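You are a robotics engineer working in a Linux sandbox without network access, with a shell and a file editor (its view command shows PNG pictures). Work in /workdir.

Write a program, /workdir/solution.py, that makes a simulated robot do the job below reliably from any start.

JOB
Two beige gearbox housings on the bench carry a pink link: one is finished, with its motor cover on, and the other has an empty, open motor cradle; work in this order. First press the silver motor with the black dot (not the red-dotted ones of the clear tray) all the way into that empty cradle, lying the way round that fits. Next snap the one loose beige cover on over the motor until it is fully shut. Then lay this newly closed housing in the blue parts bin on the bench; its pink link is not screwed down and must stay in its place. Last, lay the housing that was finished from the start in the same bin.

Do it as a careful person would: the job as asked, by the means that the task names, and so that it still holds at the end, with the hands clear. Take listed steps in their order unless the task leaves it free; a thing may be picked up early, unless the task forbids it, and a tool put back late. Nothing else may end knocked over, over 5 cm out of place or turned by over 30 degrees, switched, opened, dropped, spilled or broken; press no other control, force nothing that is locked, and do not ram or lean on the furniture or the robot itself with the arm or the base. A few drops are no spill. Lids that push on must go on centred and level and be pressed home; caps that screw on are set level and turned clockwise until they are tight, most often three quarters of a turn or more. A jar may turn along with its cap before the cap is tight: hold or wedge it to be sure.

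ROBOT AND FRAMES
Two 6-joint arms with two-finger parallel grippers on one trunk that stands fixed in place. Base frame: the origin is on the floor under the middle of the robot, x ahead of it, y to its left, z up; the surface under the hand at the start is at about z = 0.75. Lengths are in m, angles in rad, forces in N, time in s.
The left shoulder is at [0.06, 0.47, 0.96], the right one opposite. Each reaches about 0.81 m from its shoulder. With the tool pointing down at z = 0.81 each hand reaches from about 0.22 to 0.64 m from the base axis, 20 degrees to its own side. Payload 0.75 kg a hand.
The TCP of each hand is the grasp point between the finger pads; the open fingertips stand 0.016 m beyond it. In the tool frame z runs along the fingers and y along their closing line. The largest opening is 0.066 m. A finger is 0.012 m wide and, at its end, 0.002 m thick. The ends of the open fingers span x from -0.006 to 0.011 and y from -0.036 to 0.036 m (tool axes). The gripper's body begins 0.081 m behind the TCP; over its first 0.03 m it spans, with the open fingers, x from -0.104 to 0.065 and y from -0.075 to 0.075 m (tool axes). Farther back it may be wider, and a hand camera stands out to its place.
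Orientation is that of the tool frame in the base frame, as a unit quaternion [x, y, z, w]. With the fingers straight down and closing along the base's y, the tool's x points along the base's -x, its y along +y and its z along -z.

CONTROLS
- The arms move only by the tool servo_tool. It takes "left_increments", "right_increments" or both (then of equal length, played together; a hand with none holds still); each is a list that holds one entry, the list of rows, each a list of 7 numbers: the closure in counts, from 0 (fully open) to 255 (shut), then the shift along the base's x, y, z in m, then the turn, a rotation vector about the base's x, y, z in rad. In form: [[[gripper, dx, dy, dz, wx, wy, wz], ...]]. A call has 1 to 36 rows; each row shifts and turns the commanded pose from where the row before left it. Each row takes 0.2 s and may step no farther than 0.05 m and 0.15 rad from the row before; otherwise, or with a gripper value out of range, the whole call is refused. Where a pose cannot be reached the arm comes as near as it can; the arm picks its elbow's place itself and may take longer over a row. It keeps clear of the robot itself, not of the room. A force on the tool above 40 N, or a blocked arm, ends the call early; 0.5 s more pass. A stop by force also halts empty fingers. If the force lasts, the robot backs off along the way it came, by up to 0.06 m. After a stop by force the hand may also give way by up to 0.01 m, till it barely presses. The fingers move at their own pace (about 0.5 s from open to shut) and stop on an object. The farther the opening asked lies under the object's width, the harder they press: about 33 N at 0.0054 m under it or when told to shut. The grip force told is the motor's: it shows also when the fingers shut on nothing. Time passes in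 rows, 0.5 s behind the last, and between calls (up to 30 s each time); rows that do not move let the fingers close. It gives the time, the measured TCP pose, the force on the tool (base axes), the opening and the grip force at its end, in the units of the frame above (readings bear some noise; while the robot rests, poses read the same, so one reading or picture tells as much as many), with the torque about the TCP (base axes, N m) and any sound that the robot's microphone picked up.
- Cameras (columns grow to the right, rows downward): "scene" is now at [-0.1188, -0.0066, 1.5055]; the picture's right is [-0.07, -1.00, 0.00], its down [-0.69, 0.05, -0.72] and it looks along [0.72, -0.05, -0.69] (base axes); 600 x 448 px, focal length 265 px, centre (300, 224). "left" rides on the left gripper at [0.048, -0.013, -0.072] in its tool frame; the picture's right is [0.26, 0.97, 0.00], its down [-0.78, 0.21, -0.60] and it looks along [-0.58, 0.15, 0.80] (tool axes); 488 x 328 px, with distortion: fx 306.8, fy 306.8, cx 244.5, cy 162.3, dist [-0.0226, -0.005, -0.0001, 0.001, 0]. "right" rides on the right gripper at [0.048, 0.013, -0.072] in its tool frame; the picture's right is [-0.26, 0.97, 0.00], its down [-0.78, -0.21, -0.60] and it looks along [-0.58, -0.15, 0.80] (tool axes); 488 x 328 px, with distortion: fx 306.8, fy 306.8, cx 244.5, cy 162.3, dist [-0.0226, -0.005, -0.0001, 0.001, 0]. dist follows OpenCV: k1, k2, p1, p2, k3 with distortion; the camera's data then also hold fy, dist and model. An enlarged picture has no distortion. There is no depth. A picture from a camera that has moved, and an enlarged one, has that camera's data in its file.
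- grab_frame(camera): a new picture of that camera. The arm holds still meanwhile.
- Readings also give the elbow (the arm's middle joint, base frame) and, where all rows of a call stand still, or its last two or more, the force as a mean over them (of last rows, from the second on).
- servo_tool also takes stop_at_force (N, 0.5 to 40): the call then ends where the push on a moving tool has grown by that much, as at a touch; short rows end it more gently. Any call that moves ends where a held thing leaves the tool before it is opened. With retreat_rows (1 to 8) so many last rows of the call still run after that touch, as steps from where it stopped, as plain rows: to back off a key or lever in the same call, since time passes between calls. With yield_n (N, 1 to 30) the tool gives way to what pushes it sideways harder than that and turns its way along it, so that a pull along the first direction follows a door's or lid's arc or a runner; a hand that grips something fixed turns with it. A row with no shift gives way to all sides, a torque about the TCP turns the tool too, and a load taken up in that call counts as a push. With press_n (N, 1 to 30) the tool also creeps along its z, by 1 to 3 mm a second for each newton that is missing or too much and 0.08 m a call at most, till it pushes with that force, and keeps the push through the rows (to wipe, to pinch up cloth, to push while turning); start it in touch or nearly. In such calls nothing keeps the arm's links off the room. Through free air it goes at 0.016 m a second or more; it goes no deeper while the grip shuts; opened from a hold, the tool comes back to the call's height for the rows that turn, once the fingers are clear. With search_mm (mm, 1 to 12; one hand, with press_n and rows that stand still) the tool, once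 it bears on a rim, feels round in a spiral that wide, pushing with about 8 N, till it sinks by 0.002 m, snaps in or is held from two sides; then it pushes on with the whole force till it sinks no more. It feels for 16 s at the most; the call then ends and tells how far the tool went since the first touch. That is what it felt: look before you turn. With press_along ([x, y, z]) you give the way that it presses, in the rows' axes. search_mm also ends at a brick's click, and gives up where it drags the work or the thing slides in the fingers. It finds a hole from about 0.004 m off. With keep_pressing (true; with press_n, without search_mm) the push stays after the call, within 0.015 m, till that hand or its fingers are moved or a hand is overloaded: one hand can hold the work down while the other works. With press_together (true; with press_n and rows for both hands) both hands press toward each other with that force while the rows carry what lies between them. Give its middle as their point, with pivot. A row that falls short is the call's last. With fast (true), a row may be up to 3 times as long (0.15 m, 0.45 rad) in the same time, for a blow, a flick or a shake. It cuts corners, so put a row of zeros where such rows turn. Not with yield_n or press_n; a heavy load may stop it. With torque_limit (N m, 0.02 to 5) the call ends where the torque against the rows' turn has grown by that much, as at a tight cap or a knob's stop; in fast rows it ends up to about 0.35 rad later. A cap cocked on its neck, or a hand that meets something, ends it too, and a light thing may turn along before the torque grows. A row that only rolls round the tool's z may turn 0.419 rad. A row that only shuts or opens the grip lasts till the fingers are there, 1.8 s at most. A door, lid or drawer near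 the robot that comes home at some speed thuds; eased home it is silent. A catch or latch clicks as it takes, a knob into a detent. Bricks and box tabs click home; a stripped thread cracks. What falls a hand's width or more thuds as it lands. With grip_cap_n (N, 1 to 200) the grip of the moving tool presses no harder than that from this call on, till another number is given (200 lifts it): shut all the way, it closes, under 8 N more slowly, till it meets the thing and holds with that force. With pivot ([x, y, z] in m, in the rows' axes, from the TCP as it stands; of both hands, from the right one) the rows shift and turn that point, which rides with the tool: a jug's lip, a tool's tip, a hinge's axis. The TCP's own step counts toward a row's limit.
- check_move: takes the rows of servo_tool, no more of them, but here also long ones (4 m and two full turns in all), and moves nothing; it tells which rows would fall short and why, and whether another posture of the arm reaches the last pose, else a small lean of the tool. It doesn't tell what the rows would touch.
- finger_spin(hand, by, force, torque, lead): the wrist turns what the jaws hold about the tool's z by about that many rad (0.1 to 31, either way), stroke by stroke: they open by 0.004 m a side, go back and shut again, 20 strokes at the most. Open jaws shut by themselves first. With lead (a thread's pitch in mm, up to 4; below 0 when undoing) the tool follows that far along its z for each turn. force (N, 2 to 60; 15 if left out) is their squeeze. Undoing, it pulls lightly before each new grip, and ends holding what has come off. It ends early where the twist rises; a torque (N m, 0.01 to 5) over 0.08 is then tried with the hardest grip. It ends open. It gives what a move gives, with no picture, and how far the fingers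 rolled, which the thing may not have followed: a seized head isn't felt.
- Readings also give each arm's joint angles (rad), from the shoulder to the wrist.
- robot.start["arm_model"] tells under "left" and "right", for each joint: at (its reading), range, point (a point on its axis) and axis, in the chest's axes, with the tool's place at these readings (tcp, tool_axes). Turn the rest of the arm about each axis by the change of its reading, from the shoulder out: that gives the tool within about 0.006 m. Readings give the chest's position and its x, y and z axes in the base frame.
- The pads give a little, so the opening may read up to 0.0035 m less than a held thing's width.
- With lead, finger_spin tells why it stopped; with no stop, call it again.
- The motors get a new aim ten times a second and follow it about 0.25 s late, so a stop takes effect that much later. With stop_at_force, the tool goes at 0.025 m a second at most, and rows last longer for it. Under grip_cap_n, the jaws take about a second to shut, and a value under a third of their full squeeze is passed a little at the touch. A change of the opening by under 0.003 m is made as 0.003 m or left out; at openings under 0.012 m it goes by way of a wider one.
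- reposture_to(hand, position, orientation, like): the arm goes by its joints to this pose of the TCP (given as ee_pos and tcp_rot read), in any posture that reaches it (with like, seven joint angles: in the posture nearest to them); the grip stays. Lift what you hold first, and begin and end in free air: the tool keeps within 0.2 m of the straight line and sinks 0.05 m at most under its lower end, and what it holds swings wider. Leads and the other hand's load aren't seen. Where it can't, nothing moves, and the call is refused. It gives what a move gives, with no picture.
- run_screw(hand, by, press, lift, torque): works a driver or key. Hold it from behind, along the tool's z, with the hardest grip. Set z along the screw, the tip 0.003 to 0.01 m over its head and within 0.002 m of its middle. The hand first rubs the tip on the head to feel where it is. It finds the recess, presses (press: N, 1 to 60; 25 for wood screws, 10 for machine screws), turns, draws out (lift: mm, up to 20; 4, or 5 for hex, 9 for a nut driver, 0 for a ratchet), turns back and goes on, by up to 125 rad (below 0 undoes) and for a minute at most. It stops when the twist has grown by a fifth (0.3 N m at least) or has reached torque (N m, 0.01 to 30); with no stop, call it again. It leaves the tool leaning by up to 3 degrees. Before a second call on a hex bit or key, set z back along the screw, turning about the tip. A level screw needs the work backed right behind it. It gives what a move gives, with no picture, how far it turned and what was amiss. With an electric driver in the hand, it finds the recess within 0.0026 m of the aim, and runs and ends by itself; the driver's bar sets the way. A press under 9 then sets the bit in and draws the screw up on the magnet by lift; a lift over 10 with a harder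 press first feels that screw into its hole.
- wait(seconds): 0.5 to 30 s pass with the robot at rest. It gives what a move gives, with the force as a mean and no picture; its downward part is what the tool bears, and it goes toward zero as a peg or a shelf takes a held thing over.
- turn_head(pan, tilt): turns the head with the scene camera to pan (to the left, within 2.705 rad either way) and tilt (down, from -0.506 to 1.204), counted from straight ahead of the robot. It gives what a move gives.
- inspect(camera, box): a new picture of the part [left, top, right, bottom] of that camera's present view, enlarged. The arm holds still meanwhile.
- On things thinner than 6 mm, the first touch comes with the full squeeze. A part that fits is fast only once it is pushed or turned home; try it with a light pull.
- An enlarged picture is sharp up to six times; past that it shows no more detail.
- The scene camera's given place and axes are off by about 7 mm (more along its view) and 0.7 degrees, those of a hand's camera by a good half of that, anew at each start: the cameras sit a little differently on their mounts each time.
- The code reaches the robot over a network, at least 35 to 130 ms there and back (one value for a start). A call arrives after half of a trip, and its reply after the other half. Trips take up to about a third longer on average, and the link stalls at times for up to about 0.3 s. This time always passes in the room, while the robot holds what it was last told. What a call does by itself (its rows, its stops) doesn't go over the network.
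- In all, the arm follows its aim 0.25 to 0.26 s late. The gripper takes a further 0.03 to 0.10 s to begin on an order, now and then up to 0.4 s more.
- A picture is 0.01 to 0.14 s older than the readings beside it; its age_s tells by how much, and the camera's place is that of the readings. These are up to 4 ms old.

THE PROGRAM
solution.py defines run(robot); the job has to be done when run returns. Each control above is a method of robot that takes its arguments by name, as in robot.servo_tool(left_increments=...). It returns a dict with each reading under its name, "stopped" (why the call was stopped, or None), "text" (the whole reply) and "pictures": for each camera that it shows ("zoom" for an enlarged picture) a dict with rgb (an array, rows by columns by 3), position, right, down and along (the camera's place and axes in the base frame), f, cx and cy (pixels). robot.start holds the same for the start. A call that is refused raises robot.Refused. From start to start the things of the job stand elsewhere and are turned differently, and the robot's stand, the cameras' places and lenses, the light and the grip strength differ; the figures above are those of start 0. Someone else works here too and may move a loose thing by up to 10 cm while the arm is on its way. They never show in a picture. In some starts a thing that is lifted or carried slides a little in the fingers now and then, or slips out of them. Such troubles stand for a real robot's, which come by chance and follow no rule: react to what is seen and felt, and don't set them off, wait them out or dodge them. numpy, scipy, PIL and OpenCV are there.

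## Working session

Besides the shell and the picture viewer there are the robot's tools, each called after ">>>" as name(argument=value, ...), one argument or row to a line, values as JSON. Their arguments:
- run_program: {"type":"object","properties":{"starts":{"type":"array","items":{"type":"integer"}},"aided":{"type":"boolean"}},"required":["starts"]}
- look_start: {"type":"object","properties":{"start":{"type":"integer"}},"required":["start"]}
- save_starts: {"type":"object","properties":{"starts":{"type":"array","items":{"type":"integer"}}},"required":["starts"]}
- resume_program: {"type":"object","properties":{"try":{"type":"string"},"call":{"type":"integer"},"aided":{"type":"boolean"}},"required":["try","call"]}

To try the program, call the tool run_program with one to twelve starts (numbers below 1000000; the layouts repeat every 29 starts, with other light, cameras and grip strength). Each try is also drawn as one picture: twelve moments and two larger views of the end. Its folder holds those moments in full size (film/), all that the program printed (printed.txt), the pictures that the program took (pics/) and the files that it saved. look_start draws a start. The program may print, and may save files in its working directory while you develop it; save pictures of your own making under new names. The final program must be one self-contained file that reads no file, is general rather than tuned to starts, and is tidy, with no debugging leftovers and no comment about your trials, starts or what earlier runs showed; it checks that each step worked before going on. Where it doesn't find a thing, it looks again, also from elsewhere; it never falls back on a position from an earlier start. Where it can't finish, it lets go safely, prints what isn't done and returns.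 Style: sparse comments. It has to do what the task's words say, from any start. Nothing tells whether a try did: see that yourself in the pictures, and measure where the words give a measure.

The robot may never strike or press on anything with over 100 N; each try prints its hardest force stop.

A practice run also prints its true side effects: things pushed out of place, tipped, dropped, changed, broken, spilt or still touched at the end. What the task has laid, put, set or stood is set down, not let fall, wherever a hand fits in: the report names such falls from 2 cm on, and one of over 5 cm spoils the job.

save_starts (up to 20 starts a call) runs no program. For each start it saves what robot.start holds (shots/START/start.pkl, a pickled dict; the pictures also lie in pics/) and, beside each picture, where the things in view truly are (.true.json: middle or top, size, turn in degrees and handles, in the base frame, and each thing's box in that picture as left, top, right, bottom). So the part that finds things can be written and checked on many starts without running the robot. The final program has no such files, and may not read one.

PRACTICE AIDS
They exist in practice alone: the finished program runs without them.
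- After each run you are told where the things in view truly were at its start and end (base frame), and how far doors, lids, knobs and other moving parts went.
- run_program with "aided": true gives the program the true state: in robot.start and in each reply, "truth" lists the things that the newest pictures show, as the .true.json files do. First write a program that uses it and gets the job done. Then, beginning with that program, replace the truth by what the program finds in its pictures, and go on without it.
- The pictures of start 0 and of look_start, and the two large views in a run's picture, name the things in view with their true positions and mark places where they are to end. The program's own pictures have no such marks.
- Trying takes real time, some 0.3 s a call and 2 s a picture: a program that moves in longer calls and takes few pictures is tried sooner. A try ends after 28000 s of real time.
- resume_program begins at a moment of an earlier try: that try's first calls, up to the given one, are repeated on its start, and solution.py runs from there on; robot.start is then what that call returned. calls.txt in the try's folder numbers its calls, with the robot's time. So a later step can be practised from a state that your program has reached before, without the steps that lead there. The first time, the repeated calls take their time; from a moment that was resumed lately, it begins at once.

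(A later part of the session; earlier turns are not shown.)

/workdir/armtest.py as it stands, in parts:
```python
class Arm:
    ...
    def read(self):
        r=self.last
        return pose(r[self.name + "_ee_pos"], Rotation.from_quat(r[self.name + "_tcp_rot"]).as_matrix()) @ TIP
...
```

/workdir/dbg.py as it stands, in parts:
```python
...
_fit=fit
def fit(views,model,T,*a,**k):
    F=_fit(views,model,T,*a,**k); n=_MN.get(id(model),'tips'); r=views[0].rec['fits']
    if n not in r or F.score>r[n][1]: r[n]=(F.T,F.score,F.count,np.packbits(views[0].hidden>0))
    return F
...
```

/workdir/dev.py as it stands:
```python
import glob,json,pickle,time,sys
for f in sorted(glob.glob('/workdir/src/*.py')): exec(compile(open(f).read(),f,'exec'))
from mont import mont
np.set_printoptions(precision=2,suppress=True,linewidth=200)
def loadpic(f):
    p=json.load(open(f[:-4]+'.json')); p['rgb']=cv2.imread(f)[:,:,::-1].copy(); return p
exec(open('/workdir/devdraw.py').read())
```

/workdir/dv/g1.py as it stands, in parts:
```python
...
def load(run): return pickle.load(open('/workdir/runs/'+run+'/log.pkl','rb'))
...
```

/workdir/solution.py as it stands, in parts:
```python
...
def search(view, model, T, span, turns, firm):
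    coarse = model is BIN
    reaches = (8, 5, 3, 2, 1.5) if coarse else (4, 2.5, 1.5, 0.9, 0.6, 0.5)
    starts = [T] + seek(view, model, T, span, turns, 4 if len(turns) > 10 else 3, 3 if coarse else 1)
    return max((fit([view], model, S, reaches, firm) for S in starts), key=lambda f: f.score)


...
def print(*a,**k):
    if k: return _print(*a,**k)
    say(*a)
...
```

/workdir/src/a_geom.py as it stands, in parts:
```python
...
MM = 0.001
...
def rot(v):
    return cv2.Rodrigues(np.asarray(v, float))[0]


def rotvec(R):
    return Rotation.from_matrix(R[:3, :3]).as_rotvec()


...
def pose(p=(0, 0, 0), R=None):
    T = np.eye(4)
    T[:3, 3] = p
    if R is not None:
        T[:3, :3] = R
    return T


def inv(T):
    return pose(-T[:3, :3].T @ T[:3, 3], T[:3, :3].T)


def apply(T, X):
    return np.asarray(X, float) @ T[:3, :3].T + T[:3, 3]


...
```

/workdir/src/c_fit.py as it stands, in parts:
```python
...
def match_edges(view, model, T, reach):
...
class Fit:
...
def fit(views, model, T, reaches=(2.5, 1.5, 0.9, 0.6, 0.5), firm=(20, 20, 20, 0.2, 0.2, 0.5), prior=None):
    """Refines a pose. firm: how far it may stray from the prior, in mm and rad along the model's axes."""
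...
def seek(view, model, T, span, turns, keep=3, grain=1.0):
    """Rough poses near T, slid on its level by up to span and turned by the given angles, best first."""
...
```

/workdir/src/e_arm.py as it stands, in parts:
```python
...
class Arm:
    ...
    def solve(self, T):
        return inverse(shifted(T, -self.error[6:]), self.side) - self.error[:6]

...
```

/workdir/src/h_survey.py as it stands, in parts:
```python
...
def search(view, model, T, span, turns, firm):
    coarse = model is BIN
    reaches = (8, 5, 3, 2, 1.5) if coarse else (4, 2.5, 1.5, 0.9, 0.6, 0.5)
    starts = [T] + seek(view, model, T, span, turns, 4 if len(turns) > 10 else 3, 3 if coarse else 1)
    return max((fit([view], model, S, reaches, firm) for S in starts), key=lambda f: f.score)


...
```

View /workdir/v/a.png

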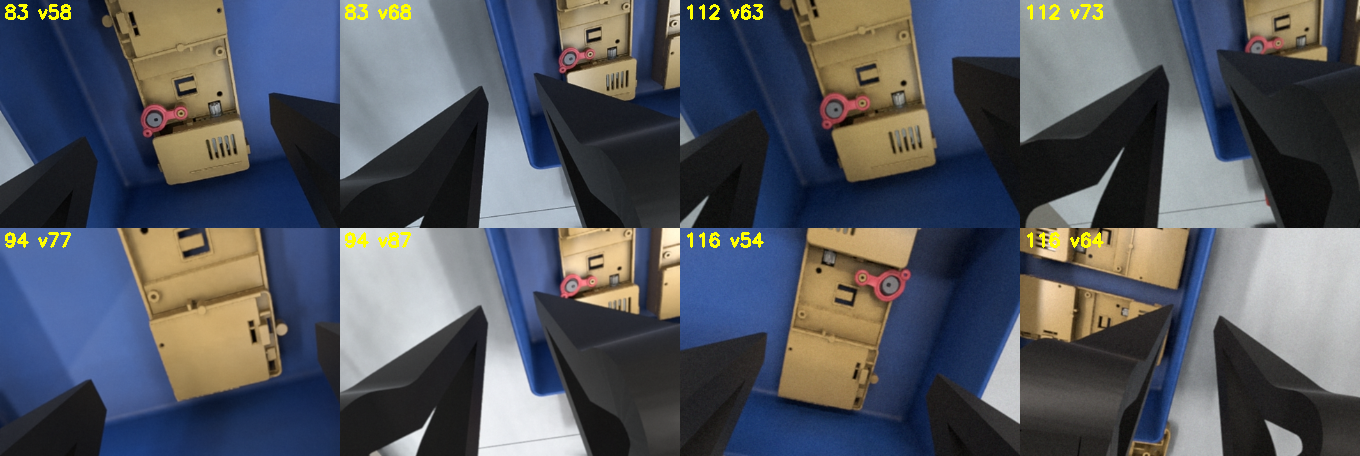

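```bash
cd /workdir && for r in 044_start94 043_start83 043_start1007; do echo == $r; grep -n -B14 -m1 "too deep" runs/$r/log.txt | cut -c1-170 | grep -vE "identify|true_up"; done; sed -n '/too deep/,+22p' runs/044_start94/log.txt | cut -c1-170 | tail -24
```

```text
== 044_start94
24- 117.6 route motor right cost 2.5 tilt 7 mk 0 w20 -> (289.7 -91.8 761.4 | 60.0 t8.0) last=True 
25- 124.0 sight right motor (321.0 5.8 749.5 | 109.3 t0.1) v23 MOTOR 0.90/280 
26- 133.9 sight right motor (321.5 6.1 750.0 | 109.3 t0.3) v24 MOTOR 0.79/297 
27- 151.7 take motor width 0.0189 hold (-0.8 -0.1 6.3 | -92.2 t6.9) 
28- 155.3 feel [ 0.44 -0.14 -0.1 ] [ -0.86 -16.91   0.09] v25 MOTOR 0.77/187 tips 0.70/196 
29- 155.3 sight right housing  (330.6 -99.8 750.2 | 59.9 t0.3) v25 MOTOR 0.77/187 tips 0.70/196 HOUSING_OPEN 0.90/188 
30- 155.3 gauge [-1.3  0.6 61.4] [-7.9 16.6 -1. ] H(330.7 -99.8 750.2 | 59.9 t0.0) v25 MOTOR 0.77/187 tips 0.70/196 HOUSING_OPEN 0.90/188 
31- 155.3 feel [ 0.35 -0.06 -0.01] [ -0.41 -16.38   0.26] v26 MOTOR 0.77/189 
32- 155.3 sight right housing  (330.3 -99.0 750.0 | 60.0 t0.4) v26 MOTOR 0.77/189 HOUSING_OPEN 0.87/180 
33- 155.3 gauge [-1.6 -0.1 61.5] [-8.5 16.2 -1.2] H(330.3 -99.0 750.0 | 60.0 t0.0) v26 MOTOR 0.77/189 HOUSING_OPEN 0.87/180 
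34- 163.9 feel [ 0.47 -0.15 -0.14] [ -0.69 -16.87   0.49] v27 MOTOR 0.81/190 
35- 163.9 sight right housing  (330.9 -100.0 750.3 | 59.9 t0.2) v27 MOTOR 0.81/190 HOUSING_OPEN 0.84/213 
36- 163.9 gauge [ 2.9 -3.1 15.6] [-8.5  0.8 -0.3] H(330.9 -100.0 750.3 | 59.9 t0.0) v27 MOTOR 0.81/190 HOUSING_OPEN 0.84/213 
37- 163.9 line_up wanted [ 3.2 -4.1 14.5] [-9.1  0.  -0.5] 
38: 163.9 seat_motor TROUBLE the motor sits too deep in the fingers v27 MOTOR 0.81/190 HOUSING_OPEN 0.84/213
== 043_start83
16-  74.4 route motor right cost 3.6 tilt 7 mk 0 w20 -> (300.7 -126.5 761.7 | 58.3 t8.0) last=True 
17-  87.0 sight right motor (463.5 -80.7 749.6 | -117.5 t0.1) v21 MOTOR 0.82/301 
18-  96.6 sight right motor (463.4 -80.8 749.7 | -117.5 t0.5) v22 MOTOR 0.77/280 
19- 114.1 take motor width 0.0189 hold (0.2 -0.2 7.5 | -93.3 t6.9) 
20- 121.5 feel [ 0.18 -0.77  0.02] [ -1.38 -15.54  -0.14] v23 MOTOR 0.82/195 tips 0.38/193 
21- 121.5 sight right housing  (341.4 -135.3 750.2 | 58.2 t0.2) v23 MOTOR 0.82/195 tips 0.38/193 HOUSING_OPEN 0.96/204 
22- 121.5 gauge [-1.7  0.3 62.6] [-7.5 14.2 -1.4] H(341.4 -135.3 750.2 | 58.2 t0.0) v23 MOTOR 0.82/195 tips 0.38/193 HOUSING_OPEN 0.96/204 
23- 121.5 feel [ 0.09 -0.76  0.03] [ -1.49 -14.97  -0.08] v24 MOTOR 0.82/194 
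24- 121.5 sight right housing  (341.5 -135.2 750.1 | 58.2 t0.1) v24 MOTOR 0.82/194 HOUSING_OPEN 0.95/211 
25- 121.5 gauge [-1.7  0.3 62.7] [-7.3 13.6 -1.4] H(341.5 -135.2 750.1 | 58.2 t0.0) v24 MOTOR 0.82/194 HOUSING_OPEN 0.95/211 
26- 130.7 feel [ 0.16 -0.67  0.16] [ -1.23 -15.29   0.12] v25 MOTOR 0.88/195 
27- 130.7 sight right housing  (341.7 -135.8 750.2 | 57.9 t0.4) v25 MOTOR 0.88/195 HOUSING_OPEN 0.86/227 
28- 130.7 gauge [ 2.7 -4.3 15.2] [-8.9  0.7 -0.7] H(341.7 -135.7 750.2 | 57.9 t0.0) v25 MOTOR 0.88/195 HOUSING_OPEN 0.86/227 
29- 130.7 line_up wanted [ 3.3 -4.2 14.6] [-9.1  0.  -0.5] 
30: 130.7 seat_motor TROUBLE the motor sits too deep in the fingers v25 MOTOR 0.88/195 HOUSING_OPEN 0.86/227
== 043_start1007
16-  80.3 route motor right cost 1.2 tilt 7 mk 0 w20 -> (280.9 -171.9 761.5 | 170.8 t8.0) last=True 
17-  92.9 sight right motor (274.0 -20.3 749.7 | 79.4 t0.5) v22 MOTOR 0.97/301 
18-  96.5 sight right motor (273.9 -20.6 749.5 | 79.3 t0.5) v23 MOTOR 0.82/280 
19- 104.0 take motor width 0.0188 hold (-2.2 1.2 4.3 | -89.4 t7.1) 
20- 108.8 feel [ 0.05  0.72 -3.  ] [-1.09  0.61 -0.28] v24 MOTOR 0.83/207 tips 0.45/205 
21- 108.8 sight right housing  (274.9 -130.7 750.1 | 170.8 t0.4) v24 MOTOR 0.83/207 tips 0.45/205 HOUSING_OPEN 0.89/242 
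22- 108.8 gauge [-0.2  3.  61.6] [-7.1 -0.8  0.3] H(274.9 -130.8 750.1 | 170.8 t0.0) v24 MOTOR 0.83/207 tips 0.45/205 HOUSING_OPEN 0.89/242 
23- 108.8 feel [ 0.03  0.94 -2.71] [-0.64  0.97 -0.3 ] v25 MOTOR 0.82/206 
24- 108.8 sight right housing  (274.9 -130.8 750.1 | 170.8 t0.3) v25 MOTOR 0.82/206 HOUSING_OPEN 0.88/239 
25- 108.8 gauge [-0.2  2.6 61.3] [-7.6 -1.2  0.3] H(274.9 -130.8 750.1 | 170.8 t0.0) v25 MOTOR 0.82/206 HOUSING_OPEN 0.88/239 
26- 118.5 feel [-0.01  0.86 -2.85] [-0.81  1.09 -0.28] v26 MOTOR 0.86/207 
27- 118.5 sight right housing  (274.6 -130.8 750.1 | 170.8 t0.2) v26 MOTOR 0.86/207 HOUSING_OPEN 0.83/219 
28- 118.5 gauge [-0.2 -6.  14.3] [-8.7 -0.5 -0.4] H(274.6 -130.8 750.1 | 170.8 t0.0) v26 MOTOR 0.86/207 HOUSING_OPEN 0.83/219 
29- 118.5 line_up wanted [-0.6 -5.8 14.6] [-9.1  0.  -0.5] 
30: 118.5 seat_motor TROUBLE the motor sits too deep in the fingers v26 MOTOR 0.86/207 HOUSING_OPEN 0.83/219
 163.9 seat_motor TROUBLE the motor sits too deep in the fingers v27 MOTOR 0.81/190 HOUSING_OPEN 0.84/213
 163.9 the motor sits too deep in the fingers
 178.7 let_go 0.0227 z 756.7 
 180.5 lay right (321.5 6.2 750.0 | 109.3 t0.0) 
 185.6 identify blue bin True (537.9 -12.0 750.0 | 89.5 t0.0) v29 BIN 0.84/337 
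 185.6 identify finished housing True (304.6 277.7 750.0 | -167.5 t0.0) v30 HOUSING_SHUT 0.96/509 HOUSING_OPEN 0.56/527 
 185.6 identify cover True (385.9 99.4 750.0 | 89.7 t0.0) v31 COVER 0.93/357 HOUSING_BASE 0.02/307 
 185.6 identify housing with the loose link True (332.1 -100.4 750.0 | 59.6 t0.0) v32 HOUSING_OPEN 0.96/530 HOUSING_SHUT 0.62/512 
 185.6 identify motor True (323.0 5.7 750.0 | 109.5 t0.0) v33 MOTOR 0.93/305 cpu 2.2
 185.6 recover DONE cpu 5.3
 185.6 route motor left cost 6.1 tilt -7 mk 0 w20 -> (291.9 -91.8 761.4 | 59.6 t8.0) last=True 
 197.5 sight TROUBLE the motor is not where it was v34 MOTOR 0.27/180
 197.5 take TROUBLE the motor is not where it was v34 MOTOR 0.27/180
 197.5 seat_motor TROUBLE the motor is not where it was v34 MOTOR 0.27/180
 197.5 the motor is not where it was
 204.9 identify blue bin True (537.9 -11.9 750.0 | 89.5 t0.0) v36 BIN 0.88/337 
 204.9 identify finished housing True (304.6 277.7 750.0 | -167.6 t0.0) v37 HOUSING_SHUT 0.95/509 HOUSING_OPEN 0.55/527 
 204.9 identify cover True (385.9 99.4 750.0 | 89.8 t0.0) v38 COVER 0.93/357 HOUSING_BASE 0.02/307 
 204.9 identify housing with the loose link True (332.2 -100.4 750.0 | 59.6 t0.0) v39 HOUSING_OPEN 0.96/530 HOUSING_SHUT 0.62/512 
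 204.9 identify motor True (359.6 -45.5 750.0 | 103.9 t0.0) v40 MOTOR 0.93/284 
 204.9 recover DONE cpu 5.0
 204.9 route motor right cost 8.6 tilt 7 mk 0 w20 -> (291.9 -91.8 761.4 | 59.6 t8.0) last=True 
 215.3 sight right motor (359.1 -45.0 749.6 | 104.2 t0.1) v41 MOTOR 0.88/301 
```

```bash
cd /workdir && cat lag.py | head -20; python3 lag.py 044_start94 133 153 | cut -c1-170 | head -40
```

```text
import sys; sys.path.insert(0,'/workdir')
from dev import *
import glob as G
s=sys.argv[1]; run=sorted(G.glob('/workdir/runs/*_start'+s))[-1] if '_' not in s else '/workdir/runs/'+s
L=pickle.load(open(run+'/log.pkl','rb')); t0,t1=float(sys.argv[2]),float(sys.argv[3]); name=sys.argv[4] if len(sys.argv)>4 else 'right'; side=SIDE[name]
np.set_printoptions(formatter={'float':lambda x:'%5.1f'%x})
pc=pq=pp=None
for c,k,r,aims in L['calls']:
    if not t0<=r['time']<=t1: continue
    T=pose(r[name+'_ee_pos'],Rotation.from_quat(r[name+'_tcp_rot']).as_matrix())@TIP
    q=np.delete(r[name+'_joint angles'],2); J=jacobian(q,side); q=q+J.T@np.linalg.solve(J@J.T+0.3*np.eye(3),(T-forward(q,side))[:3,3])
    cmd=inverse(aims[list(SIDE).index(name)],side)
    if pc is not None: print('%6.1f n%-2d dc'%(r['time'],len(k.get(name+'_increments',[[]])[0])),(cmd-pc)[:5]*1e3,'dq',(q-pq)[:5]*1e3,'lag',(cmd-q)[:5]*1e3,'dp',(T[:3,3]-pp)*1e3)
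    pc,pq,pp=cmd,q,T[:3,3]
 135.1 n2  dc [  0.0  19.1 -19.5  -0.0  15.1] dq [ -0.2  -0.5  -5.2  -0.1  10.1] lag [  1.5   1.8 -26.9  -0.2   2.9] dp [ -0.1  -0.5   2.1]
 136.1 n2  dc [  0.0 -13.0  -1.5  -0.0   0.0] dq [  0.2   0.2  -6.8   0.1   5.1] lag [  1.3 -11.4 -21.6  -0.3  -2.3] dp [  0.2   0.9   1.7]
 137.1 n2  dc [  0.0  15.3   3.0   0.0  -0.0] dq [ -0.1  -0.0  -0.1  -0.0  -3.1] lag [  1.4   3.9 -18.5  -0.3   0.8] dp [  0.6   0.6  -0.0]
 138.1 n2  dc [  0.0   2.5   0.0   0.0  -0.0] dq [  0.2  -1.4  -3.1   0.1   8.6] lag [  1.3   7.8 -15.4  -0.3  -7.8] dp [ -0.3   0.1   1.2]
 139.1 n2  dc [  0.0   2.5  -8.9   0.0   0.0] dq [  0.0   1.2  -2.1   0.0  -1.7] lag [  1.3   9.2 -22.1  -0.3  -6.0] dp [  0.3   0.4   0.5]
 140.1 n2  dc [  0.0   2.5   3.0   0.0   0.0] dq [  0.0   0.5  -1.6  -0.0  -3.9] lag [  1.2  11.2 -17.5  -0.3  -2.2] dp [  0.5   1.0  -0.1]
 141.2 n2  dc [  0.0   2.5   0.0   0.0  -0.0] dq [ -0.1  -0.0  -0.0  -0.0  -0.0] lag [  1.3  13.7 -17.5  -0.3  -2.1] dp [  0.1  -0.0   0.0]
 142.2 n2  dc [  0.0   2.5  -0.0  -0.0   0.0] dq [ -0.0   0.2   0.1  -0.0  -5.0] lag [  1.3  16.0 -17.6  -0.3   2.9] dp [  0.6   0.8  -0.3]
 143.2 n2  dc [ -0.0 -13.0  11.1  -0.0   0.0] dq [ -0.0  -0.1   4.9   0.0  -0.0] lag [  1.3   3.1 -11.3  -0.3   2.9] dp [ -0.7  -1.3  -1.2]
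 144.3 n2  dc [  0.0  16.4  -3.0   0.0  -0.0] dq [  0.0   0.1  12.1   2.0  -4.9] lag [  1.3  19.4 -26.5  -2.3   7.8] dp [ -1.8  -2.4  -3.4]
 145.3 n2  dc [ -0.0 -13.0  -6.9  -0.0   0.0] dq [ -0.1  -0.2  -8.2  -2.0   8.9] lag [  1.4   6.5 -25.2  -0.3  -1.0] dp [  0.8   0.7   2.4]
 146.3 n2  dc [  0.0  -0.0   3.0   0.0  -0.0] dq [  0.0   0.4  -1.7  -0.0   0.1] lag [  1.3   6.2 -20.5  -0.3  -1.2] dp [  0.1   0.2   0.1]
 147.9 n4  dc [ -1.2  18.4   1.2   1.3 -26.5] dq [ -0.2  25.7  -2.1  -0.1 -30.0] lag [  0.3  -1.1 -17.2   1.1   2.3] dp [  1.4   1.6 -13.5]
 148.9 n2  dc [  0.0 -15.7   8.5   0.0   0.0] dq [ -1.2  -0.2   3.8   2.0   2.9] lag [  1.5 -16.7 -12.5  -0.8  -0.6] dp [ -0.6  -1.6  -0.8]
 149.9 n2  dc [  0.0  13.0  -3.0  -0.0   0.0] dq [  0.1  -1.3   1.3  -0.0  -0.0] lag [  1.4  -2.3 -16.8  -0.8  -0.6] dp [ -0.1  -0.1  -0.0]
 151.7 n4  dc [  0.0   0.0   0.0   0.0   0.0] dq [ -0.1   0.0   0.1  -0.0   0.1] lag [  1.5  -2.3 -16.9  -0.8  -0.7] dp [  0.0  -0.2   0.0]
```

```bash
cd /workdir && cat src/c_fit.py src/d_models.py; cat mk.sh
```

```text
# ---------------------------------------------------------------- fitting edge models to pictures

YELLOW, BRIGHT, ORANGE, CONTRAST, BLUE = range(5)


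class Model:
    """Edge samples in mm. Seen from outside, an edge has the higher value of its channel on its left."""

    def __init__(self, step, hull):
        self.step, self.hull, self.parts = step, hull, []

    def edge(self, points, channel=YELLOW, face=UP, limb=False, weight=1.0):
        P = np.asarray(points, float)
        run = np.r_[0, np.cumsum(np.linalg.norm(np.diff(P, axis=0), axis=1))]
        n = max(1, round(run[-1] / self.step))
        at = lambda s: np.column_stack([np.interp(s, run, P[:, k]) for k in range(3)])
        s = (np.arange(n) + 0.5) * run[-1] / n
        along = at(s + 0.05) - at(s - 0.05)
        along /= np.linalg.norm(along, axis=1)[:, None]
        faces = face(at(s), along) if callable(face) else np.tile(face, (n, 1))
        self.parts.append((at(s) * MM, along, faces, np.full(n, channel), np.full(n, limb), np.full(n, weight)))

    def done(self, scale=1.0):
        self.X, self.along, self.face, self.channel, self.limb, self.weight = map(np.concatenate, zip(*self.parts))
        self.X, self.centre = scale * self.X, self.hull.mean(0)
        return self

    def unsigned(self):
        """The same edges, for any background."""
        other = copy.copy(self)
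        other.channel = np.full_like(self.channel, CONTRAST)
        return other

    def bleached(self):
        """The same edges, where glare has turned a beige top white."""
        other = copy.copy(self)
        other.channel = np.where((self.channel == YELLOW) & (self.face[:, 2] > 0.9), BRIGHT, self.channel)
        return other


def outward(X, along):
    return np.cross(along, UP)


def arc(x, y, z, r, a0=0, a1=360):
    a = np.radians(np.linspace(a0, a1, 25))
    return np.column_stack([x + r * np.cos(a), y + r * np.sin(a), np.full(25, z)])


def oblong(x0, x1, y0, y1, z, r=0.01):
    P = np.vstack([arc(x1 - r, y1 - r, z, r, 0, 90), arc(x0 + r, y1 - r, z, r, 90, 180),
                   arc(x0 + r, y0 + r, z, r, 180, 270), arc(x1 - r, y0 + r, z, r, 270, 360)])
    return np.vstack([P, P[:1]])


class Camera:
    def __init__(self, T, f, c, size):
        self.T, self.f, self.c, self.size = T, f, c, size

    def project(self, X):
        Y = apply(inv(self.T), X)
        return self.c + self.f * Y[..., :2] / np.maximum(Y[..., 2:], 1e-3)

    def ray(self, uv):
        return self.T[:3, :3] @ np.r_[(np.asarray(uv) - self.c) / self.f, 1]

    def on_level(self, uv, z):
        d = self.ray(uv)
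        return self.T[:3, 3] + d * (z - self.T[2, 3]) / d[2]

    def scale(self, X):
        return self.f / max(apply(inv(self.T), X)[2], 0.02)


class View(Camera):
    """An undistorted picture, white-balanced on the bench."""

    def __init__(self, picture, T=None, white=None):
        rgb = picture["rgb"].astype(np.float32)
        if T is None:
            T = pose(picture["position"], frame(picture["right"], picture["down"], picture["along"]))
        super().__init__(T, picture["f"], np.array([picture["cx"], picture["cy"]]) - 0.5, np.array(rgb.shape[1::-1]))
        self.white = bench_white(rgb) if white is None else white
        self.rgb = rgb / self.white
        r, g, b = self.rgb.transpose(2, 0, 1)
        self.planes = np.dstack([1.6 * (0.75 * g + 0.25 * r - b), (r + g + b) / 3, r - b, b - r])
        self.hidden = np.zeros(rgb.shape[:2], np.uint8)
        self.blurs = {}

    def outline(self, X):
        return cv2.convexHull(np.clip(self.project(X), -9000, 9000).round().astype(np.int32))

    def mask(self, hulls, margin=0):
        m = np.zeros_like(self.hidden)
        for X in hulls:
            cv2.fillConvexPoly(m, self.outline(X), 1)
            if margin:
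                cv2.polylines(m, [self.outline(X)], True, 1, max(1, int(2 * margin * self.scale(X.mean(0)))))
        return m

    def without(self, hulls, margin=0.7 * MM):
        other = copy.copy(self)
        other.hidden = self.hidden | self.mask(hulls, margin)
        return other

    def shows(self, uv):
        i = np.clip(uv.round().astype(int), 0, self.size - 1)
        return np.all((uv > 2) & (uv < self.size - 3), axis=-1) & (self.hidden[i[..., 1], i[..., 0]] == 0)

    def blurred(self, sigma):
        sigma = 0.7 * 1.5 ** max(0, round(np.log(max(sigma, 0.7) / 0.7) / np.log(1.5)))
        if sigma not in self.blurs:
            self.blurs[sigma] = cv2.GaussianBlur(self.planes, (0, 0), sigma)
        return self.blurs[sigma], sigma

    def colour(self, X):
        uv = self.project(X)
        return sample(self.rgb, uv[None])[0][self.shows(uv)]


def bench_white(rgb):
    px = rgb[::4, ::4].reshape(-1, 3)
    level = px.mean(1)
    grey = (np.ptp(px, axis=1) < 0.3 * level) & (level > 70)
    if grey.sum() < 100:
        return np.full(3, 150, np.float32)
    px = px[grey]
    return np.median(px[px.mean(1) >= np.median(px.mean(1))], axis=0)


def sample(image, uv):
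    uv = uv.astype(np.float32)
    return cv2.remap(image, uv[..., 0], uv[..., 1], cv2.INTER_LINEAR, borderMode=cv2.BORDER_REPLICATE)


def facing(view, model, T):
    """Samples turned to the camera: their indices, pixels and left-hand normals."""
    sight = apply(inv(T), view.T[:3, 3]) - model.X
    sight /= np.linalg.norm(sight, axis=1)[:, None]
    cos = (sight * model.face).sum(1)
    i = np.flatnonzero(np.where(model.limb, np.abs(cos) < 0.053, cos > 0.06))
    uv = view.project(apply(T, model.X[i]))
    t = view.project(apply(T, model.X[i] + 1e-4 * model.along[i])) - uv
    t /= np.linalg.norm(t, axis=1)[:, None] + 1e-12
    return i, uv, np.column_stack([t[:, 1], -t[:, 0]])


def response(change, channel):
    pick = np.array([0, 1, 2, 1, 3])[channel].reshape(-1, *[1] * (change.ndim - 1))
    g = np.take_along_axis(change, pick, -1)[..., 0]
    either = channel == CONTRAST
    g[either] = np.hypot(g[either], 1.5 * change[either][..., 2])
    return g


def match_edges(view, model, T, reach):
    i, uv, n = facing(view, model, T)
    seen = view.shows(uv)
    i, uv, n = i[seen], uv[seen], n[seen]
    if not len(i):
        return i, uv, n, np.zeros(0)
    span = max(reach * view.scale(apply(T, model.centre)), 2.0)
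    planes, sigma = view.blurred(span / 7)
    s = np.linspace(-span, span, 29)
    line = uv[:, None] + n[:, None] * s[None, :, None]
    d = n[:, None] * sigma
    g = response(sample(planes, line + d) - sample(planes, line - d), model.channel[i])
    peak = (g[:, 1:-1] >= g[:, :-2]) & (g[:, 1:-1] > g[:, 2:]) & (g[:, 1:-1] > 0.02) & view.shows(line[:, 1:-1])
    merit = np.where(peak, np.sqrt(np.abs(g[:, 1:-1])) * np.exp(-(s[1:-1] / span) ** 2), 0)
    k, rows = merit.argmax(1) + 1, np.arange(len(i))
    a, b, c = g[rows, k - 1], g[rows, k], g[rows, k + 1]
    at = s[k] + (s[1] - s[0]) * np.clip(0.5 * (a - c) / np.minimum(a - 2 * b + c, -1e-9), -1, 1)
    return i, uv + n * at[:, None], n, np.where(merit.max(1) > 0, np.clip(b / 0.1, 0, 1), 0)


class Fit:
    def __init__(self, T, score, count):
        self.T, self.score, self.count = T, score, count


def fit(views, model, T, reaches=(2.5, 1.5, 0.9, 0.6, 0.5), firm=(20, 20, 20, 0.2, 0.2, 0.5), prior=None):
    """Refines a pose. firm: how far it may stray from the prior, in mm and rad along the model's axes."""
    prior = T if prior is None else prior
    stiff = 1 / (np.array(firm) * [MM, MM, MM, 1, 1, 1])
    about = pose(model.centre)
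    score = count = 0
    for reach in np.array(reaches) * MM:
        found = [(v, *match_edges(v, model, T, reach)) for v in views]
        for _ in range(4):
            D = inv(prior @ about) @ T @ about
            H, b = np.diag(stiff ** 2), -stiff ** 2 * np.r_[D[:3, 3], rotvec(D)]
            good = total = count = 0
            for view, i, uv, n, strength in found:
                if not len(i):
                    continue
                C = inv(view.T) @ T
                Y = apply(C, model.X[i])
                k = view.f / Y[:, 2:]
                r = ((uv - view.c - k * Y[:, :2]) * n).sum(1)
                g = k * np.column_stack([n, -(n * Y[:, :2]).sum(1) / Y[:, 2]]) @ C[:3, :3]
                J = np.hstack([g, np.cross(model.X[i] - model.centre, g)])
                soft = np.maximum(0.22 * reach * k[:, 0], 0.6)
                w = model.weight[i] * strength / (1 + (r / soft) ** 2) ** 1.5 / (3 * soft) ** 2
                H += J.T @ (J * w[:, None])
                b += J.T @ (w * r)
                near = np.abs(r) < np.maximum(0.25 * MM * k[:, 0], 0.9)
                good += (model.weight[i] * np.minimum(2 * strength, 1) * near).sum()
                total += model.weight[i].sum()
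                count += len(i)
            step = np.linalg.solve(H, b)
            T = T @ about @ pose(step[:3], rot(step[3:])) @ inv(about)
            score = good / max(total, 25)
    return Fit(T, score, count)


def seek(view, model, T, span, turns, keep=3, grain=1.0):
    """Rough poses near T, slid on its level by up to span and turned by the given angles, best first."""
    centre = apply(T, model.centre)
    k = view.scale(centre)
    stride = max(1, round(grain * MM * k))
    planes, sigma = view.blurred(stride)
    gy, gx = (d[::stride, ::stride] * 2 * sigma for d in np.gradient(planes, axis=(0, 1)))
    clear = view.hidden[::stride, ::stride, None] == 0
    m = max(1, int(span * k / stride))
    gx, gy = (np.pad(d * clear, ((2 * m, 2 * m), (2 * m, 2 * m), (0, 0))) for d in (gx, gy))
    rough = []
    for turn in turns:
        S = T @ pose(model.centre, rz(turn)) @ pose(-model.centre)
        i, uv, n = facing(view, model, S)
        cell = (uv / stride).round().astype(int) + m
        usable = np.flatnonzero(np.all((cell >= 0) & (cell < np.array(gx.shape[1::-1]) - 2 * m), axis=1))
        usable = usable[::max(1, len(usable) // 150)]
        if len(usable) < 8:
            continue
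        change = np.stack([gx[y:y + 2 * m + 1, x:x + 2 * m + 1] * a + gy[y:y + 2 * m + 1, x:x + 2 * m + 1] * b
                           for (x, y), (a, b) in zip(cell[usable], n[usable].astype(np.float32))])
        g = np.tanh(response(change, model.channel[i[usable]]) / 0.12)
        total = np.tensordot(model.weight[i[usable]], g, 1) / len(usable)
        peaks = np.argwhere(total == cv2.dilate(total, np.ones((3, 3))))
        for y, x in sorted(peaks, key=lambda p: -total[p[0], p[1]])[:max(1, keep // len(turns))]:
            there = view.on_level(view.project(centre) + stride * np.array([x - m, y - m]), centre[2])
            rough.append((total[y, x], shifted(S, there - centre)))
    return [S for _, S in sorted(rough, key=lambda r: -r[0])[:keep]]


# ---------------------------------------------------------------- the parts, in mm, z = 0 where they stand

MOTOR_SEAT = pose(np.array([-13, 39, 2]) * MM)
COVER_SEAT = pose(np.array([0, 42.3, 9.76]) * MM)
BIN_HALF, BIN_RIM, BIN_WALL, BIN_FLOOR = np.array([75, 100]), 75, 3, 4


def cover_top(m, offset=(0, 0, 0)):
    m.edge(oblong(-25.95, 25.95, -17.6, 17.6, 12.5, 3.44) + offset)
    for x in -19.25 + 3.62 * np.arange(5):
        m.edge(oblong(x - 0.69, x + 0.69, -9.06, 4.52, 12.2, 0.68)[::-1] + offset)


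def cover_model():
    m = Model(1.0, box_corners((-26, 26), (-17.6, 17.6), (3, 12.5)))
    cover_top(m)
    for side in ([[25.86, -14, 4.05], [25.86, 0, 4.05]], [[-25.86, 0, 4.05], [-25.86, -14, 4.05]],
                 [[15, 17.67, 4.05], [-15, 17.67, 4.05]]):
        m.edge(side, face=outward)
    return m.done()


def housing_model(cradle=False, cover=False):
    m = Model(1.5, box_corners((-26, 26), (-60, 60), (0, 19)))
    rim, deck, box = 13.39, 9.44, 19.16

    def rear(z, inset=0):
        return np.vstack([arc(15.5, 49.52, z, 10.48 - inset, 0, 90), arc(-15.5, 49.52, z, 10.48 - inset, 90, 180)])

    def front(z):
        return np.vstack([arc(-22.16, -56.18, z, 3.82, 180, 270), arc(22.16, -56.18, z, 3.82, 270, 360)])

    m.edge(np.vstack([rear(0), front(0), rear(0)[:1]]), face=outward)
    m.edge([[-25.98, 22, rim], [-25.98, -18.4, rim]])
    m.edge([[25.98, -18.4, rim], [25.98, 6, rim]])
    m.edge(np.vstack([[-25.98, -18.4, box], [-25.98, -60, box], front(box)[25:], [25.98, -44, box]]))
    for hole in ((-17.02, 12.99, deck, 1.42), (-23.56, -30.41, box, 0.71), (-21.07, -10.93, 14.51, 0.9)):
        m.edge(arc(*hole)[::-1])
    m.edge([[x, y, 9.56] for x, y in ((-4.78, 8.77), (5.75, 8.77), (5.75, -0.59), (-4.78, -0.59), (-4.78, 1.62),
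                                      (4.23, 1.62), (4.23, 6.3), (-4.78, 6.3), (-4.78, 8.77))])
    m.edge(oblong(15.09, 16.88, -39.74, -29.74, box)[::-1])
    m.edge([[-9.49, 23.2, deck], [-9.49, 16.65, deck], [-16.51, 16.65, deck], [-16.51, 23.2, deck]])
    if cradle:
        m.edge(np.vstack([[25.98, 26, rim], rear(rim), [-25.98, 22, rim]]))
        m.edge(np.vstack([[24.36, 27, rim], rear(rim, 1.62), [-24.36, 26, rim]])[::-1])
        for x, y, z, outer, inner in ((7, 39, 19.45, 3.68, 1.91), (19.04, 51.97, 14.42, 2.48, 0.9)):
            m.edge(arc(x, y, z, outer))
            m.edge(arc(x, y, z, inner)[::-1])
        m.edge([[-0.6, 26, 11.51], [-0.6, 54.29, 11.51], [-8, 54.29, 11.51]])
        m.edge([[-2.04, 53, 11.51], [-2.04, 27, 11.51]])
    if cover:
        cover_top(m, COVER_SEAT[:3, 3] / MM)
    return m.done()


def motor_model():
    m = Model(0.7, box_corners((-10, 10), (-11.9, 11.9), (0, 15)))
    flat = np.arcsin(0.75)

    def section(y, radius=10, start=-1):
        t = np.linspace(start * flat, flat, 12)
        half = np.column_stack([radius * np.cos(t), np.full(12, y), 7.5 + radius * np.sin(t)])
        return np.vstack([half, half[::-1] * [-1, 1, 1]])

    def radial(X, along):
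        n = np.cross([0, -1, 0], along)
        return n * np.sign((n * (X - [0, 0, 7.5])).sum(1))[:, None]

    m.edge(arc(0, 4.08, 15, 2.89)[::-1], BRIGHT, weight=2)
    m.edge(oblong(-3.93, 3.93, -10.25, -9.25, 15, 0.4)[::-1], BRIGHT)
    m.edge(section(6.81, start=0.4), BRIGHT, radial)
    m.edge(section(-11.87), CONTRAST, radial)
    m.edge(section(11.87, 9.82), CONTRAST, radial)
    for s in (-1, 1):
        m.edge(oblong(4.37 * s - 0.95, 4.37 * s + 0.95, 8.41, 11.87, 15.23), ORANGE, weight=2)
        m.edge([[6.6 * s, -10.9, 15], [6.6 * s, 5.8, 15]], CONTRAST, weight=0.5)
        for t in np.radians(np.arange(-45, 46, 6)):
            n = np.array([s * np.cos(t), 0, np.sin(t)])
            m.edge([10 * n + [0, -10.9, 7.5], 10 * n + [0, 3.8, 7.5]], CONTRAST, n, True, 0.5)
    return m.done(1.01)


def bin_model():
    x, y = BIN_HALF
    m = Model(2.5, box_corners((-x, x), (-y, y), (0, BIN_RIM)))
    m.edge(oblong(-x, x, -y, y, BIN_RIM, 8), CONTRAST)
    m.edge(oblong(-x, x, -y, y, 0, 8), BLUE, outward)
    return m.done()


def fingertip_model(width):
    m = Model(0.8, box_corners((-5, 5), (-33, 33), (-20, 0)))
    for s in (-1, 1):
        y = s * (width / MM / 2 + 0.06)
        outer = [[10.38, y + 9.34 * s, -22], [4.97, y + 2.28 * s, 0]]
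        inner = [[4.97, y, 0], [-4.97, y, 0], [-10.38, y + 1.25 * s, -22]]
        for points in (outer, inner):
            m.edge(points[::-s], BRIGHT, -UP)
    return m.done()


def finger_hulls(width):
    hulls = []
    for s in (-1, 1):
        y = s * width / MM / 2
        hulls += [np.vstack([box_corners((-5, 5), (y, y + 2.3 * s), [0]), box_corners((-21, 21), (y, y + 25 * s), [-60])]),
                  box_corners((-29, 23), (y + 3 * s, y + 27 * s), (-58, -80))]
    return hulls


HOUSING_OPEN, HOUSING_SHUT = housing_model(cradle=True), housing_model(cover=True)
HOUSING_BASE, COVER, MOTOR, BIN = housing_model(), cover_model(), motor_model(), bin_model()


#!/bin/bash
cd /workdir; cat src/*.py "$@" > solution.py; python3 -m py_compile solution.py && wc -l solution.py
```

```bash
cd /workdir && ./mk.sh && python3 - <<'E'
import ast,re,collections
src=open('/workdir/solution.py').read(); t=ast.parse(src)
names=collections.Counter(re.findall(r'[A-Za-z_]\w*',src))
defs=set()
for n in ast.walk(t):
    if isinstance(n,(ast.FunctionDef,ast.ClassDef)): defs.add(n.name)
    if isinstance(n,ast.FunctionDef):
        body=' '.join(ast.unparse(b) for b in n.body)
        for a in n.args.args:
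            if a.arg not in('self',) and not re.search(r'\b'+a.arg+r'\b',body): print('unused arg',n.name,a.arg)
        for x in ast.walk(n):
            if isinstance(x,ast.Name) and isinstance(x.ctx,ast.Store) and x.id!='_' and len(re.findall(r'\b'+x.id+r'\b',ast.unparse(n)))<2: print('unused local',n.name,x.id)
    if isinstance(n,ast.Attribute) and isinstance(n.ctx,ast.Store): defs.add(n.attr)
for n in t.body:
    if isinstance(n,ast.Assign):
        for x in ast.walk(n):
            if isinstance(x,ast.Name) and isinstance(x.ctx,ast.Store): defs.add(x.id)
print([d for d in defs if names[d]<2 and not d.startswith('__')])
print(max(map(len,src.split('\n'))), sum(len(l)>130 for l in src.split('\n')))
print([l for l in src.split('\n') if '#' in l and '-----' not in l])
E
```

```text
1916 solution.py
unused arg outward X
unused arg places arm
[]
139 8
['                if q[2] > ELBOW_BEND + 0.7:  # only with the elbow nearly stretched does friction read as an overload', 'BEIGE_LEVELS = (0.24, 0.14, 0.07)  # glare bleaches beige almost to white']
```

```bash
cd /workdir && python3 - <<'E'
import glob,pickle,re,numpy as np
n=0
for d in sorted(glob.glob('runs/*_start*')):
    try: txt=open(d+'/log.txt').read()
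    except: continue
    n+=1
    if 'left the tool' not in txt: continue
    L=pickle.load(open(d+'/log.pkl','rb'))
    lines=txt.split('\n')
    for i,l in enumerate(lines):
        if '!!' in l and 'left the tool' in l:
            t=float(l.split()[0]); tk=[x for x in lines[:i] if ' take ' in x and 'width' in x]
            name='left' if 'left hand' in l else 'right'
            c=[(k,r) for _,k,r,_ in L['calls'] if abs(r['time']-t)<0.06][0]; pk=[r for _,k,r,_ in L['calls'] if abs(r['time']-float(tk[-1].split()[0]))<0.06][0]
            print(d[5:],t,'pick#',len(tk),tk[-1].split()[:3],re.search(r'row \d+',l).group(),'of',len(c[0][name+'_increments'][0]),'moved',np.round((np.array(c[1][name+'_ee_pos'])-pk[name+'_ee_pos'])*1e3), c[1].get('heard'))
print(n)
E
```

```text
028_start5 494.4 pick# 8 ['490.7', 'take', 'housing'] row 13 of 35 moved [ 36. 147.  27.] None
028_start5 573.0 pick# 10 ['569.0', 'take', 'housing'] row 12 of 28 moved [ 30. 116.  29.] None
033_start62 530.2 pick# 8 ['527.3', 'take', 'finished'] row 6 of 32 moved [  0. -24.  29.] None
037_start73 249.9 pick# 2 ['246.9', 'take', 'motor'] row 10 of 21 moved [-47. -23.  35.] None
039_start81 216.3 pick# 3 ['185.2', 'take', 'cover'] row 5 of 5 moved [-117. -154.   29.] None
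043_start1030 428.8 pick# 6 ['426.8', 'take', 'housing'] row 5 of 36 moved [ 4.  9. 32.] None
043_start83 300.8 pick# 4 ['298.1', 'take', 'housing'] row 8 of 19 moved [10. 97. 29.] None
82
```

```bash
cd /workdir && python3 - <<'E'
import re,glob
p='src/c_fit.py'; s=open(p).read()
old=s[s.index("def fit(views"):s.index("def seek(")]
new='''def fit(view, model, T, reaches=(2.5, 1.5, 0.9, 0.6, 0.5), firm=(20, 20, 20, 0.2, 0.2, 0.5), prior=None):
    """Refines a pose. firm: how far it may stray from the prior, in mm and rad along the model's axes."""
    prior = T if prior is None else prior
    stiff = 1 / (np.array(firm) * [MM, MM, MM, 1, 1, 1])
    about = pose(model.centre)
    for reach in np.array(reaches) * MM:
        i, uv, n, strength = match_edges(view, model, T, reach)
        if not len(i):
            return Fit(T, 0, 0)
        for _ in range(4):
            C, D = inv(view.T) @ T, inv(prior @ about) @ T @ about
            Y = apply(C, model.X[i])
            k = view.f / Y[:, 2:]
            r = ((uv - view.c - k * Y[:, :2]) * n).sum(1)
            g = k * np.column_stack([n, -(n * Y[:, :2]).sum(1) / Y[:, 2]]) @ C[:3, :3]
            J = np.hstack([g, np.cross(model.X[i] - model.centre, g)])
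            soft = np.maximum(0.22 * reach * k[:, 0], 0.6)
            w = model.weight[i] * strength / (1 + (r / soft) ** 2) ** 1.5 / (3 * soft) ** 2
            step = np.linalg.solve(np.diag(stiff ** 2) + J.T @ (J * w[:, None]),
                                   J.T @ (w * r) - stiff ** 2 * np.r_[D[:3, 3], rotvec(D)])
            T = T @ about @ pose(step[:3], rot(step[3:])) @ inv(about)
    near = np.abs(r) < np.maximum(0.25 * MM * k[:, 0], 0.9)
    return Fit(T, model.weight[i] @ (np.minimum(2 * strength, 1) * near) / max(model.weight[i].sum(), 25), len(i))


'''
s=s.replace(old,new); open(p,'w').write(s)
for p in glob.glob('src/*.py'):
    s=open(p).read(); s=s.replace('fit([view],','fit(view,'); open(p,'w').write(s)
p='dbg.py'; s=open(p).read()
s=s.replace('def fit(views,model','def fit(view,model').replace('_fit(views,model','_fit(view,model').replace('views[0].rec','view.rec').replace('views[0].hidden','view.hidden'); open(p,'w').write(s)
E
grep -n "fit(\[" src/*.py; cat > /tmp/t.py <<'E'
import sys,pickle,glob,numpy as np
def load(d):
    g={}
    for f in sorted(glob.glob(d+'/*.py')): exec(compile(open(f).read(),f,'exec'),g)
    return g
A,B=load('/workdir/src_bak6'),load('/workdir/src')
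L=pickle.load(open('/workdir/runs/044_start94/log.pkl','rb')); worst=0;n=0
for r in L['views']:
    for name,(T,sc,c,h) in r['fits'].items():
        if name in A:
            T=A['shifted'](T,np.array([0.001,-0.0007,0]))
            a=A['fit']([A['View'](r,r['T'],r['white'])],A[name],T); b=B['fit'](B['View'](r,r['T'],r['white']),B[name],T)
            worst=max(worst,np.abs(a.T-b.T).max(),abs(a.score-b.score),abs(a.count-b.count)); n+=1
print(n,worst)
E
python3 /tmp/t.py; awk 'length>128{print FILENAME": "length": "$0}' src/*.py; ./mk.sh dbg.py
```

```text
105 0
src/e_arm.py: 135:         self.play([blend(self.aim, forward(q + self.lead[:, 0] + way * self.lead[:, 1] + give, self.side), t) for t in (0.5, 1, 1, 1)])
src/f_things.py: 131:     """A makeshift grip only moves the thing to a better place. poor_view: the cost of having the camera on the thing's +y side."""
src/h_survey.py: 132:             depth = np.min([cv2.morphologyEx(grey, hat, shape) for shape in (disc(11), np.ones((1, 27)), np.ones((27, 1)))], axis=0)
src/h_survey.py: 130:         beige, pale, palest = (cv2.morphologyEx(((self.beige > least) | self.pink).astype(np.uint8), cv2.MORPH_CLOSE, disc(1)) > 0
src/i_job.py: 129:                         + [fit(view, thing.model, S, (4, 2.5, 1.5, 0.9, 0.6, 0.5), firm) for S in starts], key=lambda f: f.score)
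src/i_job.py: 133:             if effort(arm, H, arm.grip.release, boxes) < 8 and carry_path(arm, thing, arm.hold, arm.grip.width, arm.now(), H, boxes):
src/j_steps.py: 130:         """The motor's dipped end pushes the housing along by the cradle's ribs, while its other end sinks past the ribs opposite.
src/j_steps.py: 131:             if fingertips(arm, MOTOR_SEAT @ pose(UP * BARELY_TUCKED, rx(-DIP / 2 * side)) @ arm.hold)[:, 2].min() < RIM + 0.3 * MM:
src/j_steps.py: 129:                 self.fresh.put(shifted(self.fresh.T, (arm.now() @ inv(arm.hold) - self.fresh.T @ MOTOR_SEAT)[:3, 3] * (1, 1, 0)))
src/j_steps.py: 131:         found = max((fit(view, part.model, S @ pose(UP * h * MM, rx(a)), (4, 2.5, 1.5, 0.9, 0.6, 0.5), (10, 10, 10, 0.2, 0.2, 0.2))
src/j_steps.py: 130:                 arm, _ = self.bring(part, lambda: self.route(part, lambda arm: self.entries(part, arm, self.fresh.T), self.fresh))
src/j_steps.py: 139:                              for S in slots(side, [side]) for arm in self.arms for grip in self.fresh.grips) for side in sides), default=0)
src/j_steps.py: 129:                 if isinstance(thing, Part) and apart(arm.now(), self.fresh.T @ thing.seat)[0] < 0.018 and not self.draw_out(arm):
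1983 solution.py
```

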